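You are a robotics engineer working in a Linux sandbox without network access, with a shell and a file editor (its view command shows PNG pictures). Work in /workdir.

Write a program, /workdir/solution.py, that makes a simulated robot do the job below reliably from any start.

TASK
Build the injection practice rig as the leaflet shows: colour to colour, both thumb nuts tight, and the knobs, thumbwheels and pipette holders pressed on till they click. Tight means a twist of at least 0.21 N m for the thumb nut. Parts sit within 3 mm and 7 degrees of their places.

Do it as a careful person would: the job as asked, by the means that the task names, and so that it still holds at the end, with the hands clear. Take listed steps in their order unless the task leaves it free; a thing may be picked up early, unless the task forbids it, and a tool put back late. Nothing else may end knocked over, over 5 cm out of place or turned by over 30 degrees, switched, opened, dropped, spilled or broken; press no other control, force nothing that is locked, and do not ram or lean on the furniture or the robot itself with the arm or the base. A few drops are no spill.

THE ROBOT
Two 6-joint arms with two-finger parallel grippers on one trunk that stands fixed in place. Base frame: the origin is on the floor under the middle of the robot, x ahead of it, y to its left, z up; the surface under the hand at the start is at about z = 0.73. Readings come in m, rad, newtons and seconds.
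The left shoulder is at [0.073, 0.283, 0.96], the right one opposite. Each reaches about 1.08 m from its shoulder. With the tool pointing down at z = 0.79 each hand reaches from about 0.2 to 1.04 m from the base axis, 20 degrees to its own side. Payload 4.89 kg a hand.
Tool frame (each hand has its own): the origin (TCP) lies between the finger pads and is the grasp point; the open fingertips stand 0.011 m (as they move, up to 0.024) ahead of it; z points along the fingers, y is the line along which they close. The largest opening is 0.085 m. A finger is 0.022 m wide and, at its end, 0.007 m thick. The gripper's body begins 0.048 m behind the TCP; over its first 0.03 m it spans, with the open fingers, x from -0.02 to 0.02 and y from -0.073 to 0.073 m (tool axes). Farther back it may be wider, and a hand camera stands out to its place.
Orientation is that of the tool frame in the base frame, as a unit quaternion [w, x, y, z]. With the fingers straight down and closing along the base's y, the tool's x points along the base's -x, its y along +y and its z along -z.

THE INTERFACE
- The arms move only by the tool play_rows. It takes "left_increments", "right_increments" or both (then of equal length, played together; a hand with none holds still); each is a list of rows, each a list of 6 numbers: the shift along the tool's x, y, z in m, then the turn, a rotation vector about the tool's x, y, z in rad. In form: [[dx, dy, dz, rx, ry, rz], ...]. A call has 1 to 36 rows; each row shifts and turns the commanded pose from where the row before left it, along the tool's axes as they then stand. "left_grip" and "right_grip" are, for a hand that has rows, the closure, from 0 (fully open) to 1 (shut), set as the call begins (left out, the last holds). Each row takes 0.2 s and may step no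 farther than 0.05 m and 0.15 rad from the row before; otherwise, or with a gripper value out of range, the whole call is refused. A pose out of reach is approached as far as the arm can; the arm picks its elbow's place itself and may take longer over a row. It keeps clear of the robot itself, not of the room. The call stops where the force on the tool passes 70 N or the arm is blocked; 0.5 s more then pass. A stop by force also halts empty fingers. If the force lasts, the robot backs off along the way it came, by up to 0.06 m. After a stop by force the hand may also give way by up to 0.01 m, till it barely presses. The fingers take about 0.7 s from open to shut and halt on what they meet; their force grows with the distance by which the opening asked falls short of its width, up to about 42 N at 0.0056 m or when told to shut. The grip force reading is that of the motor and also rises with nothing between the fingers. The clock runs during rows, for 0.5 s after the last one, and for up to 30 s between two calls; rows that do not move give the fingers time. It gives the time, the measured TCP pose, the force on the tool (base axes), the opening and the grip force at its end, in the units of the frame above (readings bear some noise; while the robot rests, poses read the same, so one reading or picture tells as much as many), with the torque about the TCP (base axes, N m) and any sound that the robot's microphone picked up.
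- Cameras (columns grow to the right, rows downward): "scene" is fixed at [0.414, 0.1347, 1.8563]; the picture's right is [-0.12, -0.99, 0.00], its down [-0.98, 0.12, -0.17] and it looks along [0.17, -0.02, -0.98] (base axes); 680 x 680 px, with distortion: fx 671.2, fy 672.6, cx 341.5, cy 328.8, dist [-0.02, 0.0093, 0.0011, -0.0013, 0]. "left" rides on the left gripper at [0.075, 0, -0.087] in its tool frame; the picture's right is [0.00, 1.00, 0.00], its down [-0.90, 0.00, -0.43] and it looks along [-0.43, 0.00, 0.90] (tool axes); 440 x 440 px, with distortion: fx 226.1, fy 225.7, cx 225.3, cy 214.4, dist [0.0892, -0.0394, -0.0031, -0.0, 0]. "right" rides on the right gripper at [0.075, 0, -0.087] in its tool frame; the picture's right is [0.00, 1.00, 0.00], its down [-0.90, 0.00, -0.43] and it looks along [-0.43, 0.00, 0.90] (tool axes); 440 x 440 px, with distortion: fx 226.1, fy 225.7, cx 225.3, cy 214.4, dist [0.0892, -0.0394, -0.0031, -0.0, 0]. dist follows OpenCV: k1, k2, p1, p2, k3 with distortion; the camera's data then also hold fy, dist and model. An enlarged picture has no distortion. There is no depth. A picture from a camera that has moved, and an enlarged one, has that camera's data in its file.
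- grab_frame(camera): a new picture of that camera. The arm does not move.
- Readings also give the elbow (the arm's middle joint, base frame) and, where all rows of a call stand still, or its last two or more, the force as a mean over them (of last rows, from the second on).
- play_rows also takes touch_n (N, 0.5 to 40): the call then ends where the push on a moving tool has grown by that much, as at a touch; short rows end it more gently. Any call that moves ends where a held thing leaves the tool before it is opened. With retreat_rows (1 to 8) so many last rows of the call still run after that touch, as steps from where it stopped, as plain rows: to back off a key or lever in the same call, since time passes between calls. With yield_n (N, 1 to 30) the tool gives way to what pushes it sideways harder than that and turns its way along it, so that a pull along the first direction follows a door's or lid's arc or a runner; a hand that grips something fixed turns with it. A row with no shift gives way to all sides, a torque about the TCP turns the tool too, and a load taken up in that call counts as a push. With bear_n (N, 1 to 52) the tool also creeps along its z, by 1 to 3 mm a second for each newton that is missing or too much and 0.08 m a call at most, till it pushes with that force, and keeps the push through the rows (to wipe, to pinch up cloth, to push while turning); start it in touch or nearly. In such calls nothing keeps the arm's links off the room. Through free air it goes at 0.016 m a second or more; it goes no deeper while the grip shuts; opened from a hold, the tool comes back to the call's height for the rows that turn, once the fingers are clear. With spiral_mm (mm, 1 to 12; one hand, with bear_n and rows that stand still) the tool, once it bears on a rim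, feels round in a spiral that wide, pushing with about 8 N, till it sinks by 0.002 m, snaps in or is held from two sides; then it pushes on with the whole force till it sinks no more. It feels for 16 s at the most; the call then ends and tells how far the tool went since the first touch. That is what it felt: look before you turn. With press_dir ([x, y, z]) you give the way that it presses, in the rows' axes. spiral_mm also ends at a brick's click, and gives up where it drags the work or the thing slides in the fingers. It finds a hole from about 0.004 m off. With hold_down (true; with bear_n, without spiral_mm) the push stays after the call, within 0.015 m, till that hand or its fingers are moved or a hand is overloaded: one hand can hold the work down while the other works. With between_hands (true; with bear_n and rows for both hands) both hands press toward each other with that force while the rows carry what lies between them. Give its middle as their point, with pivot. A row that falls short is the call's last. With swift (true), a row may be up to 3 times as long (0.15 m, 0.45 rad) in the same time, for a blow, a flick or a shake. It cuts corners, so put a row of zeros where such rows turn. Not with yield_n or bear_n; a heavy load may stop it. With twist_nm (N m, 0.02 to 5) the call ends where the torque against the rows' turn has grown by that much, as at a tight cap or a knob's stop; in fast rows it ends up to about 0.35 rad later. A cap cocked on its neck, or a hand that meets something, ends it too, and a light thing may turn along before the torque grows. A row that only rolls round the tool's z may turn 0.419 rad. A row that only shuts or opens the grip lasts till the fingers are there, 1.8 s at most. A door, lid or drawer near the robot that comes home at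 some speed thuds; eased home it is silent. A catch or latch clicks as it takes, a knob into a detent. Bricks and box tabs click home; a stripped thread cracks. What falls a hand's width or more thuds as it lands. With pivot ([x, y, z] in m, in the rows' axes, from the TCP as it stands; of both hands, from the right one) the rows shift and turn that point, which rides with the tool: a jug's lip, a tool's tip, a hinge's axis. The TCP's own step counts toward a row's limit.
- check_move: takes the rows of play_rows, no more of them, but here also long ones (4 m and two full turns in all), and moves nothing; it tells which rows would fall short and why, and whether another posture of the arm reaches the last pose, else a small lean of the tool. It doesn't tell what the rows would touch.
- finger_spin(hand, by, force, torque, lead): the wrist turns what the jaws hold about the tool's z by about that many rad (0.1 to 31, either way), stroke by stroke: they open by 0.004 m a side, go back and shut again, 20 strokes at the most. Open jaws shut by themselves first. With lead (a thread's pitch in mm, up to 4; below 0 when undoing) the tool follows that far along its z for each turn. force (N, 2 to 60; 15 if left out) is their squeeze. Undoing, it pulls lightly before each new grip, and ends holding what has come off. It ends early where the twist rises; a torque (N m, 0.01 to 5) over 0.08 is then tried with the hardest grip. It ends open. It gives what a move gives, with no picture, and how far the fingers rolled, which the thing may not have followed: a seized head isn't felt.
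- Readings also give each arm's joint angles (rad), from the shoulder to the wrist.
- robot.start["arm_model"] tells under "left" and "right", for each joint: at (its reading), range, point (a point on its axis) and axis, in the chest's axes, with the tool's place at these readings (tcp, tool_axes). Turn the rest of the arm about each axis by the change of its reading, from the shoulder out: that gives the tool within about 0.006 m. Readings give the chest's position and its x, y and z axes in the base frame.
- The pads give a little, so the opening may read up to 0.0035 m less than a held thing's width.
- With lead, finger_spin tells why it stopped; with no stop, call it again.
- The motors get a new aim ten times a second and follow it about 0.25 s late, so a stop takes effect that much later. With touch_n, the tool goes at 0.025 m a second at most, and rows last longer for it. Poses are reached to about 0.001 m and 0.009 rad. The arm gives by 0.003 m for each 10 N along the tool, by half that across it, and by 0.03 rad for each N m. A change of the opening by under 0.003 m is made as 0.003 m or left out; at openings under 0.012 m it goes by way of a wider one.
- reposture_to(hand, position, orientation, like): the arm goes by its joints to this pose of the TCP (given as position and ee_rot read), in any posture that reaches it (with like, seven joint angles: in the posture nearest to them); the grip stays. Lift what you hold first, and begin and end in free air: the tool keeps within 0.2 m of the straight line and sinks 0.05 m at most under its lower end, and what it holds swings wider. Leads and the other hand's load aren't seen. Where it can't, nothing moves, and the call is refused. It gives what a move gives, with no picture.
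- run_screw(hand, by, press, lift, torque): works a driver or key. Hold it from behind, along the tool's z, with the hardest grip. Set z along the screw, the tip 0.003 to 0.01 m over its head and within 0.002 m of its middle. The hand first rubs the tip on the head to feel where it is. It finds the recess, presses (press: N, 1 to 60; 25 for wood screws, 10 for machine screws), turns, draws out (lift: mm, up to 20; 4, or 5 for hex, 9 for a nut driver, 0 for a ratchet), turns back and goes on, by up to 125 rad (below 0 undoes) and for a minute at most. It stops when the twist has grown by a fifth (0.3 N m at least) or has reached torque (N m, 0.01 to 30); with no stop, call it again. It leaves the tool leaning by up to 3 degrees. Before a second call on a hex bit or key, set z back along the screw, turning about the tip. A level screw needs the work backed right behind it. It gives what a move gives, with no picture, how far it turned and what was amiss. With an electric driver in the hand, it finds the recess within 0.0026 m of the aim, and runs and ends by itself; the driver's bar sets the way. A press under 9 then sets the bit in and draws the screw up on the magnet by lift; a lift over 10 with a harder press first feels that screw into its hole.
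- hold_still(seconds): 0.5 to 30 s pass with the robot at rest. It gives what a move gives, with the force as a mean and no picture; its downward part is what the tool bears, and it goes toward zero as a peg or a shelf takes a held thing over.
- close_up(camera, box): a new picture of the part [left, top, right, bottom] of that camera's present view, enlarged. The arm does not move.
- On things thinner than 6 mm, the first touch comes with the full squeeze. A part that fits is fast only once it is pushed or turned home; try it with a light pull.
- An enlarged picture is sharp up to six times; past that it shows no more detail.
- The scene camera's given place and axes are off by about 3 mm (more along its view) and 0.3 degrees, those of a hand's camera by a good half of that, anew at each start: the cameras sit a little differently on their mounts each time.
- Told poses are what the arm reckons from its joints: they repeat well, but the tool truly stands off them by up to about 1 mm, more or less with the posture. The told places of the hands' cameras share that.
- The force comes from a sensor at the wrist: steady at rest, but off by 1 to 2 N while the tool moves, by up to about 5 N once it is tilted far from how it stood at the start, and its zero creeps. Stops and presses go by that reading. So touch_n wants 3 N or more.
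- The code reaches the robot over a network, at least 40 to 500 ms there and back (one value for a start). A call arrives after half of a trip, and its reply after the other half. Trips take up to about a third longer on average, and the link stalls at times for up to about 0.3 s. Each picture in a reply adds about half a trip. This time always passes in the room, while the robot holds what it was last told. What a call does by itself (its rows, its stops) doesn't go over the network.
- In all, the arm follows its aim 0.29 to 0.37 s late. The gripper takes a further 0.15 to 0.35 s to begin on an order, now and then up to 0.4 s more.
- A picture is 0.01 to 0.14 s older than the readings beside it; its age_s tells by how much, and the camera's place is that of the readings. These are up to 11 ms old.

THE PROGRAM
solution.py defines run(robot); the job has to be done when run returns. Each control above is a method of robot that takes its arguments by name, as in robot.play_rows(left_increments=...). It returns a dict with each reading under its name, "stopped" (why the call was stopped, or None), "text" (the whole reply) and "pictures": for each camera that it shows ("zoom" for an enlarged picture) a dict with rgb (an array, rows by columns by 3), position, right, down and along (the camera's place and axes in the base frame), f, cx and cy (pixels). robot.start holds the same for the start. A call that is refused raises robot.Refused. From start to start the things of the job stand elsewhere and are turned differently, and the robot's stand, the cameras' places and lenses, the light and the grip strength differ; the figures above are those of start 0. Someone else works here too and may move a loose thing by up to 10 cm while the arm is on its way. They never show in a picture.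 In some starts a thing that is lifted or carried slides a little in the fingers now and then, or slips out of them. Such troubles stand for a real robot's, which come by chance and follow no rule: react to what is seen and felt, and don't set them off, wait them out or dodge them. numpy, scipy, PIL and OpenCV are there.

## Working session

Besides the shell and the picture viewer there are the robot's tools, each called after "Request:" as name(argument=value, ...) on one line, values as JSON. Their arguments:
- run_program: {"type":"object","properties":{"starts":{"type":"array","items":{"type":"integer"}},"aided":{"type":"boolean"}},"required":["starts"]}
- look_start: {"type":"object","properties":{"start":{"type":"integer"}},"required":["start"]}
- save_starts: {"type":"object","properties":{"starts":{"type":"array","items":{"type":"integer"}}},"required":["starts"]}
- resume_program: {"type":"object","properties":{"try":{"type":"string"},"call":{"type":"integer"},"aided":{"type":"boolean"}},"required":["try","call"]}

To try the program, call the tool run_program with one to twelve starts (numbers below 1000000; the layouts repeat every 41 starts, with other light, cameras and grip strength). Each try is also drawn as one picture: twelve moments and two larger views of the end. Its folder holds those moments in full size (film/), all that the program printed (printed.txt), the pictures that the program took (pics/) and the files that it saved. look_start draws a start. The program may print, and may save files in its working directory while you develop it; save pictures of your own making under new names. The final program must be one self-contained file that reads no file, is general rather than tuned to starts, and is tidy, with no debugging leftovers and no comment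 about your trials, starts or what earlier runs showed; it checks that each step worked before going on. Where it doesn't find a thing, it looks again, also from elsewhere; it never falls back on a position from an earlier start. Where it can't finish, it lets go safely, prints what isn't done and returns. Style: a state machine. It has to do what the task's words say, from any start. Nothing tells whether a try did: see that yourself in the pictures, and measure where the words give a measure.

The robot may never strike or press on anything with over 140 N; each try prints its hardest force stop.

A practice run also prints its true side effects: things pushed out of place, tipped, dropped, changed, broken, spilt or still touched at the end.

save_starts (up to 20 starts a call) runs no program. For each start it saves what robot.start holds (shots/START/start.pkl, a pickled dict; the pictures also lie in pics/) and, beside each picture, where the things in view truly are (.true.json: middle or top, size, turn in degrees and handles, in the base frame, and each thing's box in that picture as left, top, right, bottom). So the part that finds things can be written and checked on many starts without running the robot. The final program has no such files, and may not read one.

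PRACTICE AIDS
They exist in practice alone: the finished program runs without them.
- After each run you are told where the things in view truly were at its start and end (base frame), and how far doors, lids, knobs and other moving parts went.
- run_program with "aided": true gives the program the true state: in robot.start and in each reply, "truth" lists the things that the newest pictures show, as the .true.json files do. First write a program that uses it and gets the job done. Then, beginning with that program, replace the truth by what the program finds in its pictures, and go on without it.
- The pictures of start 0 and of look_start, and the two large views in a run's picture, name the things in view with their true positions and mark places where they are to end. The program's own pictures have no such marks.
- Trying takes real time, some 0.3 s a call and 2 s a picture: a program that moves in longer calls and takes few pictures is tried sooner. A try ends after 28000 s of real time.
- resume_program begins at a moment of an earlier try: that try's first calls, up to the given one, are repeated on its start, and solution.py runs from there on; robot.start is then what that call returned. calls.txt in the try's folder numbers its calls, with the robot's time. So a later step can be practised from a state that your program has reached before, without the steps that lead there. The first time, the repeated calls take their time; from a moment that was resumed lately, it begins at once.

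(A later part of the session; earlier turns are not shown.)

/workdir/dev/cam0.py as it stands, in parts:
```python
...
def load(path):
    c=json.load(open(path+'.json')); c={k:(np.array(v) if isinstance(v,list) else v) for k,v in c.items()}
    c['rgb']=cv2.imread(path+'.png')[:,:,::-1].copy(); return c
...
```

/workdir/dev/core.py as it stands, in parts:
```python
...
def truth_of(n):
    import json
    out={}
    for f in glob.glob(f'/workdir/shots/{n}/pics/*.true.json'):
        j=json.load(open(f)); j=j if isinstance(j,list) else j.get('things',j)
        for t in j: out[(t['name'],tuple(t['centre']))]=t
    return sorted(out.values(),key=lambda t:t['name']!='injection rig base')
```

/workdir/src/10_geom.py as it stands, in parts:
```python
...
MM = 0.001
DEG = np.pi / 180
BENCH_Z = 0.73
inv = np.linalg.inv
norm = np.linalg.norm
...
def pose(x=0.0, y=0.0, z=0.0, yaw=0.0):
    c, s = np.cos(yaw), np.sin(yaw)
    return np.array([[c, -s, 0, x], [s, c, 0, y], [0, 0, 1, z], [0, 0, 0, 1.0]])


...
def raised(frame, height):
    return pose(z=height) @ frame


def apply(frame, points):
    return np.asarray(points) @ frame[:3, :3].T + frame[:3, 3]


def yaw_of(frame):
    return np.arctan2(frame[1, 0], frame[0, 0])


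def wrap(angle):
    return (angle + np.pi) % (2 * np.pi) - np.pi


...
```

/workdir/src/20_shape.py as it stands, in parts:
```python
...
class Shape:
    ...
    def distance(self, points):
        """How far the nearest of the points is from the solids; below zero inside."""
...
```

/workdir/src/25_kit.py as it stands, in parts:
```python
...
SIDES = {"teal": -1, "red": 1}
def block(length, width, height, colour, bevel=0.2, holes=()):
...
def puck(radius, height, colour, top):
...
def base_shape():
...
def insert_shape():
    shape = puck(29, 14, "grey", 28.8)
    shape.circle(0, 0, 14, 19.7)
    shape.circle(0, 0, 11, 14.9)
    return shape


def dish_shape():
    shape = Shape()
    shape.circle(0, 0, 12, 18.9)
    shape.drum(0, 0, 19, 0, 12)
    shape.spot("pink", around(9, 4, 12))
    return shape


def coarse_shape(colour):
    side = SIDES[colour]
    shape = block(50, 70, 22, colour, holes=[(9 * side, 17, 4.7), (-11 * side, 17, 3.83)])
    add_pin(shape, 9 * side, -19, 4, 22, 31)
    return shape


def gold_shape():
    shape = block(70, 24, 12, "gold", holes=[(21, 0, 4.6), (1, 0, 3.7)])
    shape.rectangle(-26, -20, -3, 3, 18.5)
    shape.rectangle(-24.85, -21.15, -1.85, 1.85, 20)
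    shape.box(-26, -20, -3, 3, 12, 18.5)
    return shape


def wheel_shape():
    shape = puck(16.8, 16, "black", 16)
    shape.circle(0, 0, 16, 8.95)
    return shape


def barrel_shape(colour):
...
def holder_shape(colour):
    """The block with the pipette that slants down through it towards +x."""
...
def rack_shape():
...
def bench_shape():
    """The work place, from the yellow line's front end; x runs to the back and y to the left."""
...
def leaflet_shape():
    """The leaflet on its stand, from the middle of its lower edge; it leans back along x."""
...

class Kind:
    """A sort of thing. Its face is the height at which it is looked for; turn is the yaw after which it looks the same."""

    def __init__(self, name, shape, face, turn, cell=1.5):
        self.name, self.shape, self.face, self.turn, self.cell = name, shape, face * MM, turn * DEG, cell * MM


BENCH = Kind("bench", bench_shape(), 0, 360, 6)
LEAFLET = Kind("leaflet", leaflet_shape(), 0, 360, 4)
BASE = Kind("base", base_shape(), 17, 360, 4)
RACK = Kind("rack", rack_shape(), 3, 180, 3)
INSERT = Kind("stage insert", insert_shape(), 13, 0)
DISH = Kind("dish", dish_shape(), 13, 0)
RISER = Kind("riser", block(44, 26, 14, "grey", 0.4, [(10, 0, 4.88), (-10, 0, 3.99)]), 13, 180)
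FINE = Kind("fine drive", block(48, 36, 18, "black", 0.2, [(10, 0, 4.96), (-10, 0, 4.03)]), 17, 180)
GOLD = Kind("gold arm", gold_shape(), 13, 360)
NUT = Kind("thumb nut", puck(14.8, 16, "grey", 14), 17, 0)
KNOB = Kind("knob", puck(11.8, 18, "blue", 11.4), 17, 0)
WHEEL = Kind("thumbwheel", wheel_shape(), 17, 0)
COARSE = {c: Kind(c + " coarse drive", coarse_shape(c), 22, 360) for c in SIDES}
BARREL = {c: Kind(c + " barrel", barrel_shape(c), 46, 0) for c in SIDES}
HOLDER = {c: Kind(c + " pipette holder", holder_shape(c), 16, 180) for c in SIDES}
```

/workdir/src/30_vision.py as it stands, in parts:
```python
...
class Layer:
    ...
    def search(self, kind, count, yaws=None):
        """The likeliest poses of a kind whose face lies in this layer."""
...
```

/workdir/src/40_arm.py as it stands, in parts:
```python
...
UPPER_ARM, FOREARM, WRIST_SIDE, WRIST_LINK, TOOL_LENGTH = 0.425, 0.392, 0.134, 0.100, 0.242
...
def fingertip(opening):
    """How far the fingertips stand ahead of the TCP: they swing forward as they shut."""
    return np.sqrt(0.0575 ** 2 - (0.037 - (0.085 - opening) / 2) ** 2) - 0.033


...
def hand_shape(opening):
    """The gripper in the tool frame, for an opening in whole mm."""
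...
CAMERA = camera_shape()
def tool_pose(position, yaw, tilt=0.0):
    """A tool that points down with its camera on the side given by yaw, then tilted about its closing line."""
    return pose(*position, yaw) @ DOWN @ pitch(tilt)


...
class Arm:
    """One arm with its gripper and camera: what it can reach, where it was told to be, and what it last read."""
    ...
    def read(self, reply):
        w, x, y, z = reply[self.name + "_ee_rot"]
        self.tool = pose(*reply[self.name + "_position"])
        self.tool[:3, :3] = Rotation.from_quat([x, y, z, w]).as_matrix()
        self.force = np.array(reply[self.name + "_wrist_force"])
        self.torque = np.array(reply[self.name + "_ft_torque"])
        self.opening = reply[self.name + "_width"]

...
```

View /workdir/tmp/a.png

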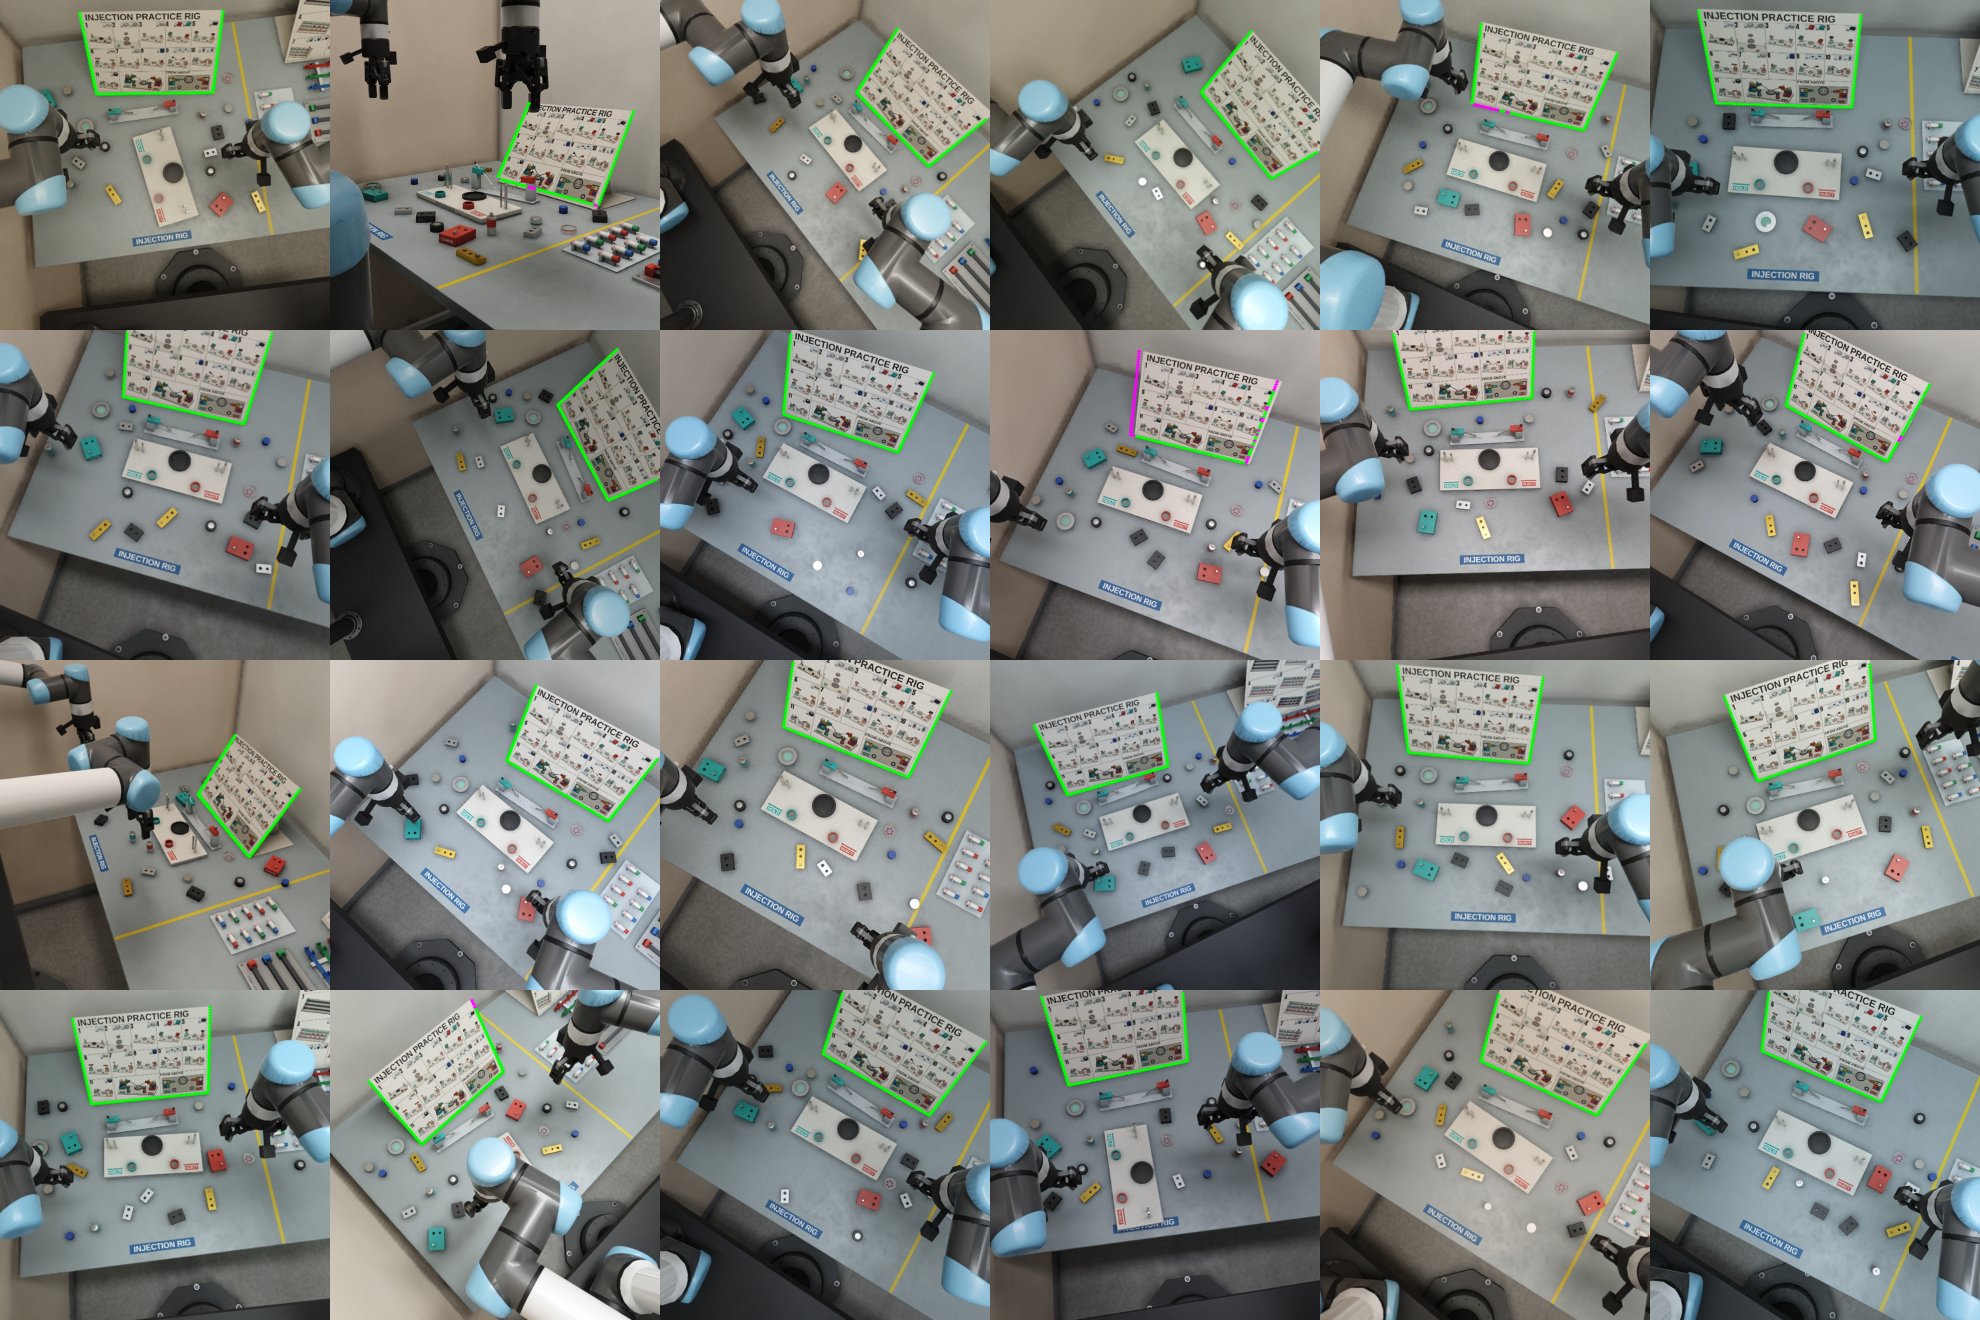

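```bash
cd /workdir && python - <<'E'
s=open('/workdir/src/25_kit.py').read()
a=s.index('class Kind:')
s=s[:a]+'''class Kind:
    """A sort of thing.

    face: the height at which it is sought; turn: the yaw after which it looks alike; cell: the grain of that search.
    widths: across it, by the yaw of the camera's side in its frame (a single number if it is round).
    grip: the fingertips' height over its foot; depth: how far it goes onto its place; fix: how it is made fast.
    """

    def __init__(self, name, shape, face, turn, cell=1.5, widths=None, grip=3, depth=0, fix="set"):
        self.name, self.shape, self.fix = name, shape, fix
        self.face, self.turn, self.cell = face * MM, turn * DEG, cell * MM
        self.grip, self.depth = grip * MM, depth * MM
        self.is_round = np.isscalar(widths)
        if self.is_round:
            self.widths = {yaw * DEG: widths * MM for yaw in range(0, 360, 15)}
        elif widths:
            self.widths = {(yaw + flip) * DEG: width * MM for yaw, width in widths.items() for flip in (0, 180)}


BENCH = Kind("bench", bench_shape(), 0, 360, 6)
LEAFLET = Kind("leaflet", leaflet_shape(), 2, 360, 4)
BASE = Kind("base", base_shape(), 17, 360, 4)
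RACK = Kind("rack", rack_shape(), 3, 180, 3)
INSERT = Kind("stage insert", insert_shape(), 13, 0, widths=58, grip=7.5, depth=6)
DISH = Kind("dish", dish_shape(), 13, 0, widths=38, grip=4.5, depth=3)
RISER = Kind("riser", block(44, 26, 14, "grey", 0.4, [(10, 0, 4.88), (-10, 0, 3.99)]), 13, 180,
             widths={0: 26, 90: 44}, grip=8, depth=78)
FINE = Kind("fine drive", block(48, 36, 18, "black", 0.2, [(10, 0, 4.96), (-10, 0, 4.03)]), 17, 180,
            widths={0: 36, 90: 48}, grip=4, depth=42)
GOLD = Kind("gold arm", gold_shape(), 13, 360, widths={0: 24, 90: 70}, depth=24)
NUT = Kind("thumb nut", puck(14.8, 16, "grey", 14), 17, 0, widths=30, depth=12, fix="screw")
KNOB = Kind("knob", puck(11.8, 18, "blue", 11.4), 17, 0, widths=24, grip=4, depth=9, fix="press")
WHEEL = Kind("thumbwheel", wheel_shape(), 17, 0, widths=34, depth=9, fix="press")
COARSE = {c: Kind(c + " coarse drive", coarse_shape(c), 22, 360, widths={0: 70, 90: 50}, grip=5, depth=64) for c in SIDES}
BARREL = {c: Kind(c + " barrel", barrel_shape(c), 46, 0, widths=22, grip=24, depth=14) for c in SIDES}
HOLDER = {c: Kind(c + " pipette holder", holder_shape(c), 16, 180, widths={0: 18}, depth=8, fix="press") for c in SIDES}
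'''
open('/workdir/src/25_kit.py','w').write(s)
E
cat > src/50_room.py <<'E'


# ---------------------------------------------------------------- the room and the free space in it

LEFT_WALL, BACK_WALL = 0.822, 0.82
AMPLE = 0.03


class Thing:
    def __init__(self, kind, frame):
        self.kind, self.frame = kind, frame


class Room:
    """Where everything stands, and how near a pose of an arm comes to it."""

    def __init__(self, bench, leaflet):
        self.bench, self.leaflet = bench, leaflet
        self.things = []

    def to_fixtures(self, points):
        inside = apply(inv(self.bench), points)
        walls = min(LEFT_WALL - inside[:, 1].max(), BACK_WALL - inside[:, 0].max())
        return min(walls, LEAFLET.shape.distance(apply(inv(self.leaflet), points))) - 0.005

    def to_things(self, points, but=()):
        least = AMPLE
        points = points[points[:, 2] < BENCH_Z + 0.16]
        for thing in self.things:
            near = points[norm(points[:, :2] - thing.frame[:2, 3], axis=1) < thing.kind.shape.radius + least]
            if len(near) and thing not in but:
                least = min(least, thing.kind.shape.distance(apply(inv(thing.frame), near)))
        return least

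    def clearance(self, arm, tool, opening, but=(), load=None):
        """The least gap round an arm at this pose, up to AMPLE; below zero if it hits something or does not reach."""
        posture = arm.posture(tool)
        if posture is None:
            return -1.0
        elbow, wrist, link, _ = posture
        joints = [elbow, wrist, link, tool[:3, 3] - TOOL_LENGTH * tool[:3, 2]]
        links = np.vstack([np.linspace(a, b, 4) for a, b in zip(joints, joints[1:])])
        least = min(self.to_fixtures(links) - 0.06, self.to_things(links) + AMPLE, links[:, 2].min() - BENCH_Z - 0.14)
        if least < 0:
            return least
        skin = [hand_shape(round(opening / MM)).skin, CAMERA.skin] + ([] if load is None else [load])
        points = apply(tool, np.vstack(skin))
        return min(least, self.to_fixtures(points), self.to_things(points, but))


def grasp_pose(kind, frame, yaw, tilt, height):
    """The tool round a level thing, with the lower corner of its fingertips at this height over the thing's foot."""
    tool = tool_pose([0, 0, 0], yaw, tilt)
    corner = np.array([-0.011 * np.sign(tilt), 0, fingertip(kind.widths[yaw])])
    middle = corner * (min(0.7, 2 * abs(tilt)), 1, 1)
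    tool[:3, 3] = -apply(tool, middle)[0], -apply(tool, middle)[1], height - apply(tool, corner)[2]
    return frame @ tool
E
cat > dev/t_plan.py <<'E'
UPTO='55'
exec(open('/workdir/dev/core.py').read())
NAMES={'riser block':RISER,'fine drive':FINE,'gold holder arm':GOLD,'teal coarse drive':COARSE['teal'],'red coarse drive':COARSE['red'],'teal injector barrel':BARREL['teal'],'red injector barrel':BARREL['red'],'round stage insert':INSERT,'practice dish':DISH,'thumb nut':NUT,'blue drive knob':KNOB,'black injector thumbwheel':WHEEL,'injection rig base':BASE}
B=pickle.load(open('/workdir/tmp/bench.pkl','rb'));LF=pickle.load(open('/workdir/tmp/leaf.pkl','rb'))
class Rb: pass
for n in range(26):
    rb=Rb(); rb.start=pickle.load(open(f'/workdir/shots/{n}/start.pkl','rb')); arms=[Arm(rb,h) for h in ('left','right')]
    room=Room(B[n],LF[n]); room.things=[Thing(NAMES[t['name']],pose(*t['centre'][:2],BENCH_Z,t['yaw']*DEG)) for t in truth_of(n)]
    out=[]
    for t in room.things[1:]:
        best=None
        for tilt in (0,10,-10,20,-20,30,40,50,60):
            c=[(min(room.clearance(a,raised(grasp_pose(t.kind,t.frame,y,tilt*DEG,t.kind.grip if abs(tilt)<15 or t.kind.face>0.04 else 0.002),h),min(w+0.012,0.085),[t]) for h in (0,0.05)),a.name[0],w) for a in arms for y,w in t.kind.widths.items()]
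            if max(c)[0]>0.003: best=(tilt,max(c)); break
        if best is None or abs(best[0])>=30: out.append(f"{t.kind.name}@{apply(inv(B[n]),t.frame[:3,3])[:2].round(2)}:{best and (best[0],best[1][1],round(best[1][0]*1000),round(best[1][2]*1000))}")
        elif best[0]: out.append(str(best[0]))
    print(n,' '.join(out))
E
time python dev/t_plan.py
```

```text
0 teal coarse drive@[0.57 0.72]:(30, 'l', 27, 70) fine drive@[0.33 0.74]:(30, 'l', 9, 48) 10 knob@[0.27 0.76]:(30, 'l', 7, 24)
1 10
2 teal coarse drive@[0.35 0.7 ]:(60, 'l', 3, 50) fine drive@[0.21 0.75]:(30, 'l', 19, 48) 20 20
3 teal coarse drive@[0.63 0.63]:None 10 20 knob@[0.24 0.75]:(30, 'l', 24, 24) thumbwheel@[0.42 0.74]:(30, 'l', 17, 34)
4 20 10 10
5 10 10 10 thumbwheel@[0.36 0.77]:(30, 'l', 10, 34)
6 10 teal barrel@[0.29 0.76]:(30, 'l', 7, 22) 10 thumb nut@[0.62 0.67]:None
7 10 10 10 20 knob@[0.4  0.74]:(30, 'l', 18, 24) thumbwheel@[0.33 0.74]:(30, 'l', 20, 34)
8 20 10 thumb nut@[0.53 0.74]:(30, 'l', 24, 30) 10 20
9 10 10 10 10 thumb nut@[0.22 0.77]:(40, 'l', 23, 30) knob@[0.31 0.73]:(30, 'l', 17, 24)
10 20 10 20
11 20 20 thumb nut@[0.45 0.73]:(30, 'l', 22, 30) 20
12 20 10 stage insert@[0.61 0.64]:None
13 riser@[0.46 0.72]:(30, 'l', 23, 26) fine drive@[0.25 0.73]:(30, 'l', 13, 48) teal barrel@[0.65 0.59]:None 10 10
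14 20 teal coarse drive@[0.31 0.74]:(30, 'l', 25, 50) 10 10 10 thumb nut@[0.52 0.72]:(30, 'l', 24, 30)
15 20 20 20 thumbwheel@[0.59 0.68]:None
16 riser@[0.42 0.72]:(30, 'l', 9, 44) 20 10
17 20 20 knob@[0.31 0.76]:(30, 'l', 8, 24) 10
18 fine drive@[0.56 0.73]:(30, 'l', 27, 48) stage insert@[0.41 0.74]:(30, 'l', 20, 58) 20 10
19 riser@[0.37 0.74]:(30, 'l', 21, 26) 20 -10 thumb nut@[0.59 0.74]:(30, 'l', 12, 30) 20
20 10 fine drive@[0.47 0.75]:(40, 'l', 20, 36) 10 10 thumbwheel@[0.36 0.74]:(30, 'l', 26, 34)
21 20 10 20 20
22 10 20 10 -20 10 10
23 10 10 20 knob@[0.35 0.76]:(30, 'l', 18, 24)
24 20 10 teal barrel@[0.25 0.73]:(30, 'l', 25, 22) 20 knob@[0.29 0.76]:(40, 'l', 4, 24) 10
25 -10 20 thumb nut@[0.36 0.75]:(30, 'l', 14, 30) knob@[0.42 0.74]:(30, 'l', 17, 24)
real	0m30.399s
user	0m30.435s
sys	0m0.122s
```

```bash
cd /workdir && cat > dev/t_plan2.py <<'E'
exec(open('/workdir/dev/t_plan.py').read().split('for n in range')[0])
for n,name in ((2,'teal coarse drive'),(3,'teal coarse drive'),(6,'thumb nut'),(12,'stage insert'),(13,'teal barrel'),(15,'thumbwheel')):
    rb=Rb(); rb.start=pickle.load(open(f'/workdir/shots/{n}/start.pkl','rb')); arms=[Arm(rb,h) for h in ('left','right')]
    room=Room(B[n],LF[n]); room.things=[Thing(NAMES[t['name']],pose(*t['centre'][:2],BENCH_Z,t['yaw']*DEG)) for t in truth_of(n)]
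    t=[t for t in room.things if t.kind.name==name][0]; print(n,name,t.frame[:2,3],round(yaw_of(t.frame)/DEG),'in leaflet',apply(inv(room.leaflet),t.frame[:3,3]).round(3))
    rows=[]
    for tilt in range(0,70,5):
        for y,w in t.kind.widths.items():
            T=grasp_pose(t.kind,t.frame,y,tilt*DEG,t.kind.grip if t.kind.face>0.04 else 0.002); a=arms[0]; p=a.posture(T)
            if p is None: continue
            joints=[*p[:3],T[:3,3]-TOOL_LENGTH*T[:3,2]]; links=np.vstack([np.linspace(a_,b,4) for a_,b in zip(joints,joints[1:])])
            pts=apply(T,np.vstack([hand_shape(round(min(w+.012,.085)/MM)).skin,CAMERA.skin]))
            c=[LEFT_WALL-apply(inv(room.bench),links)[:,1].max()-0.06,LEAFLET.shape.distance(apply(inv(room.leaflet),links))-0.06,links[:,2].min()-BENCH_Z-0.14,room.to_fixtures(pts)+0.005,room.to_things(pts,[t])]
            rows.append((min(c),tilt,round(wrap(y+yaw_of(t.frame))/DEG),np.round(np.array(c)*1000)))
    for r in sorted(rows,key=lambda r:-r[0])[:3]: print('   ',r[1:])
E
python dev/t_plan2.py
```

```text
2 teal coarse drive [0.662 0.491] 1 in leaflet [-0.186  0.39  -0.002]
    (60, 91, array([131., 175.,   3., 115.,   3.]))
    (55, 91, array([124., 185.,  22., 113.,   0.]))
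    (45, 91, array([108., 202.,  54., 110.,  -1.]))
3 teal coarse drive [1.055 0.401] 66 in leaflet [ 0.038  0.32  -0.002]
    (25, -24, array([-25., 168.,  69.,  51.,  30.]))
    (30, -24, array([-32., 181.,  53.,  53.,  30.]))
    (35, -24, array([-39., 193.,  34.,  55.,  30.]))
6 thumb nut [0.979 0.52 ] 155 in leaflet [ 0.069  0.274 -0.002]
    (15, 65, array([ 19.,  42., 106.,   4.,  30.]))
    (10, 65, array([  4.,  38., 115.,   8.,  30.]))
    (20, 65, array([35., 47., 95.,  2., 30.]))
12 stage insert [1.08  0.294] -80 in leaflet [ 0.084  0.271 -0.003]
    (35, 10, array([ 43., 100.,  26.,  -1.,  30.]))
    (40, 10, array([ 47., 108.,   6.,  -2.,  30.]))
    (40, 25, array([82., 93., 10., -2., 30.]))
13 teal barrel [1.033 0.36 ] -152 in leaflet [ 0.132  0.272 -0.002]
    (20, -32, array([  9.,  81., 111.,  11.,  30.]))
    (20, 28, array([ 83.,  40., 107.,   8.,  30.]))
    (35, -17, array([ 10., 115.,  55.,   8.,  30.]))
15 thumbwheel [0.917 0.378] 164 in leaflet [ 0.057  0.264 -0.002]
    (10, 59, array([  2.,  41., 115.,   4.,  19.]))
    (45, 44, array([89., 90.,  1.,  1.,  8.]))
    (15, 59, array([ 18.,  46., 106.,   0.,  19.]))
```

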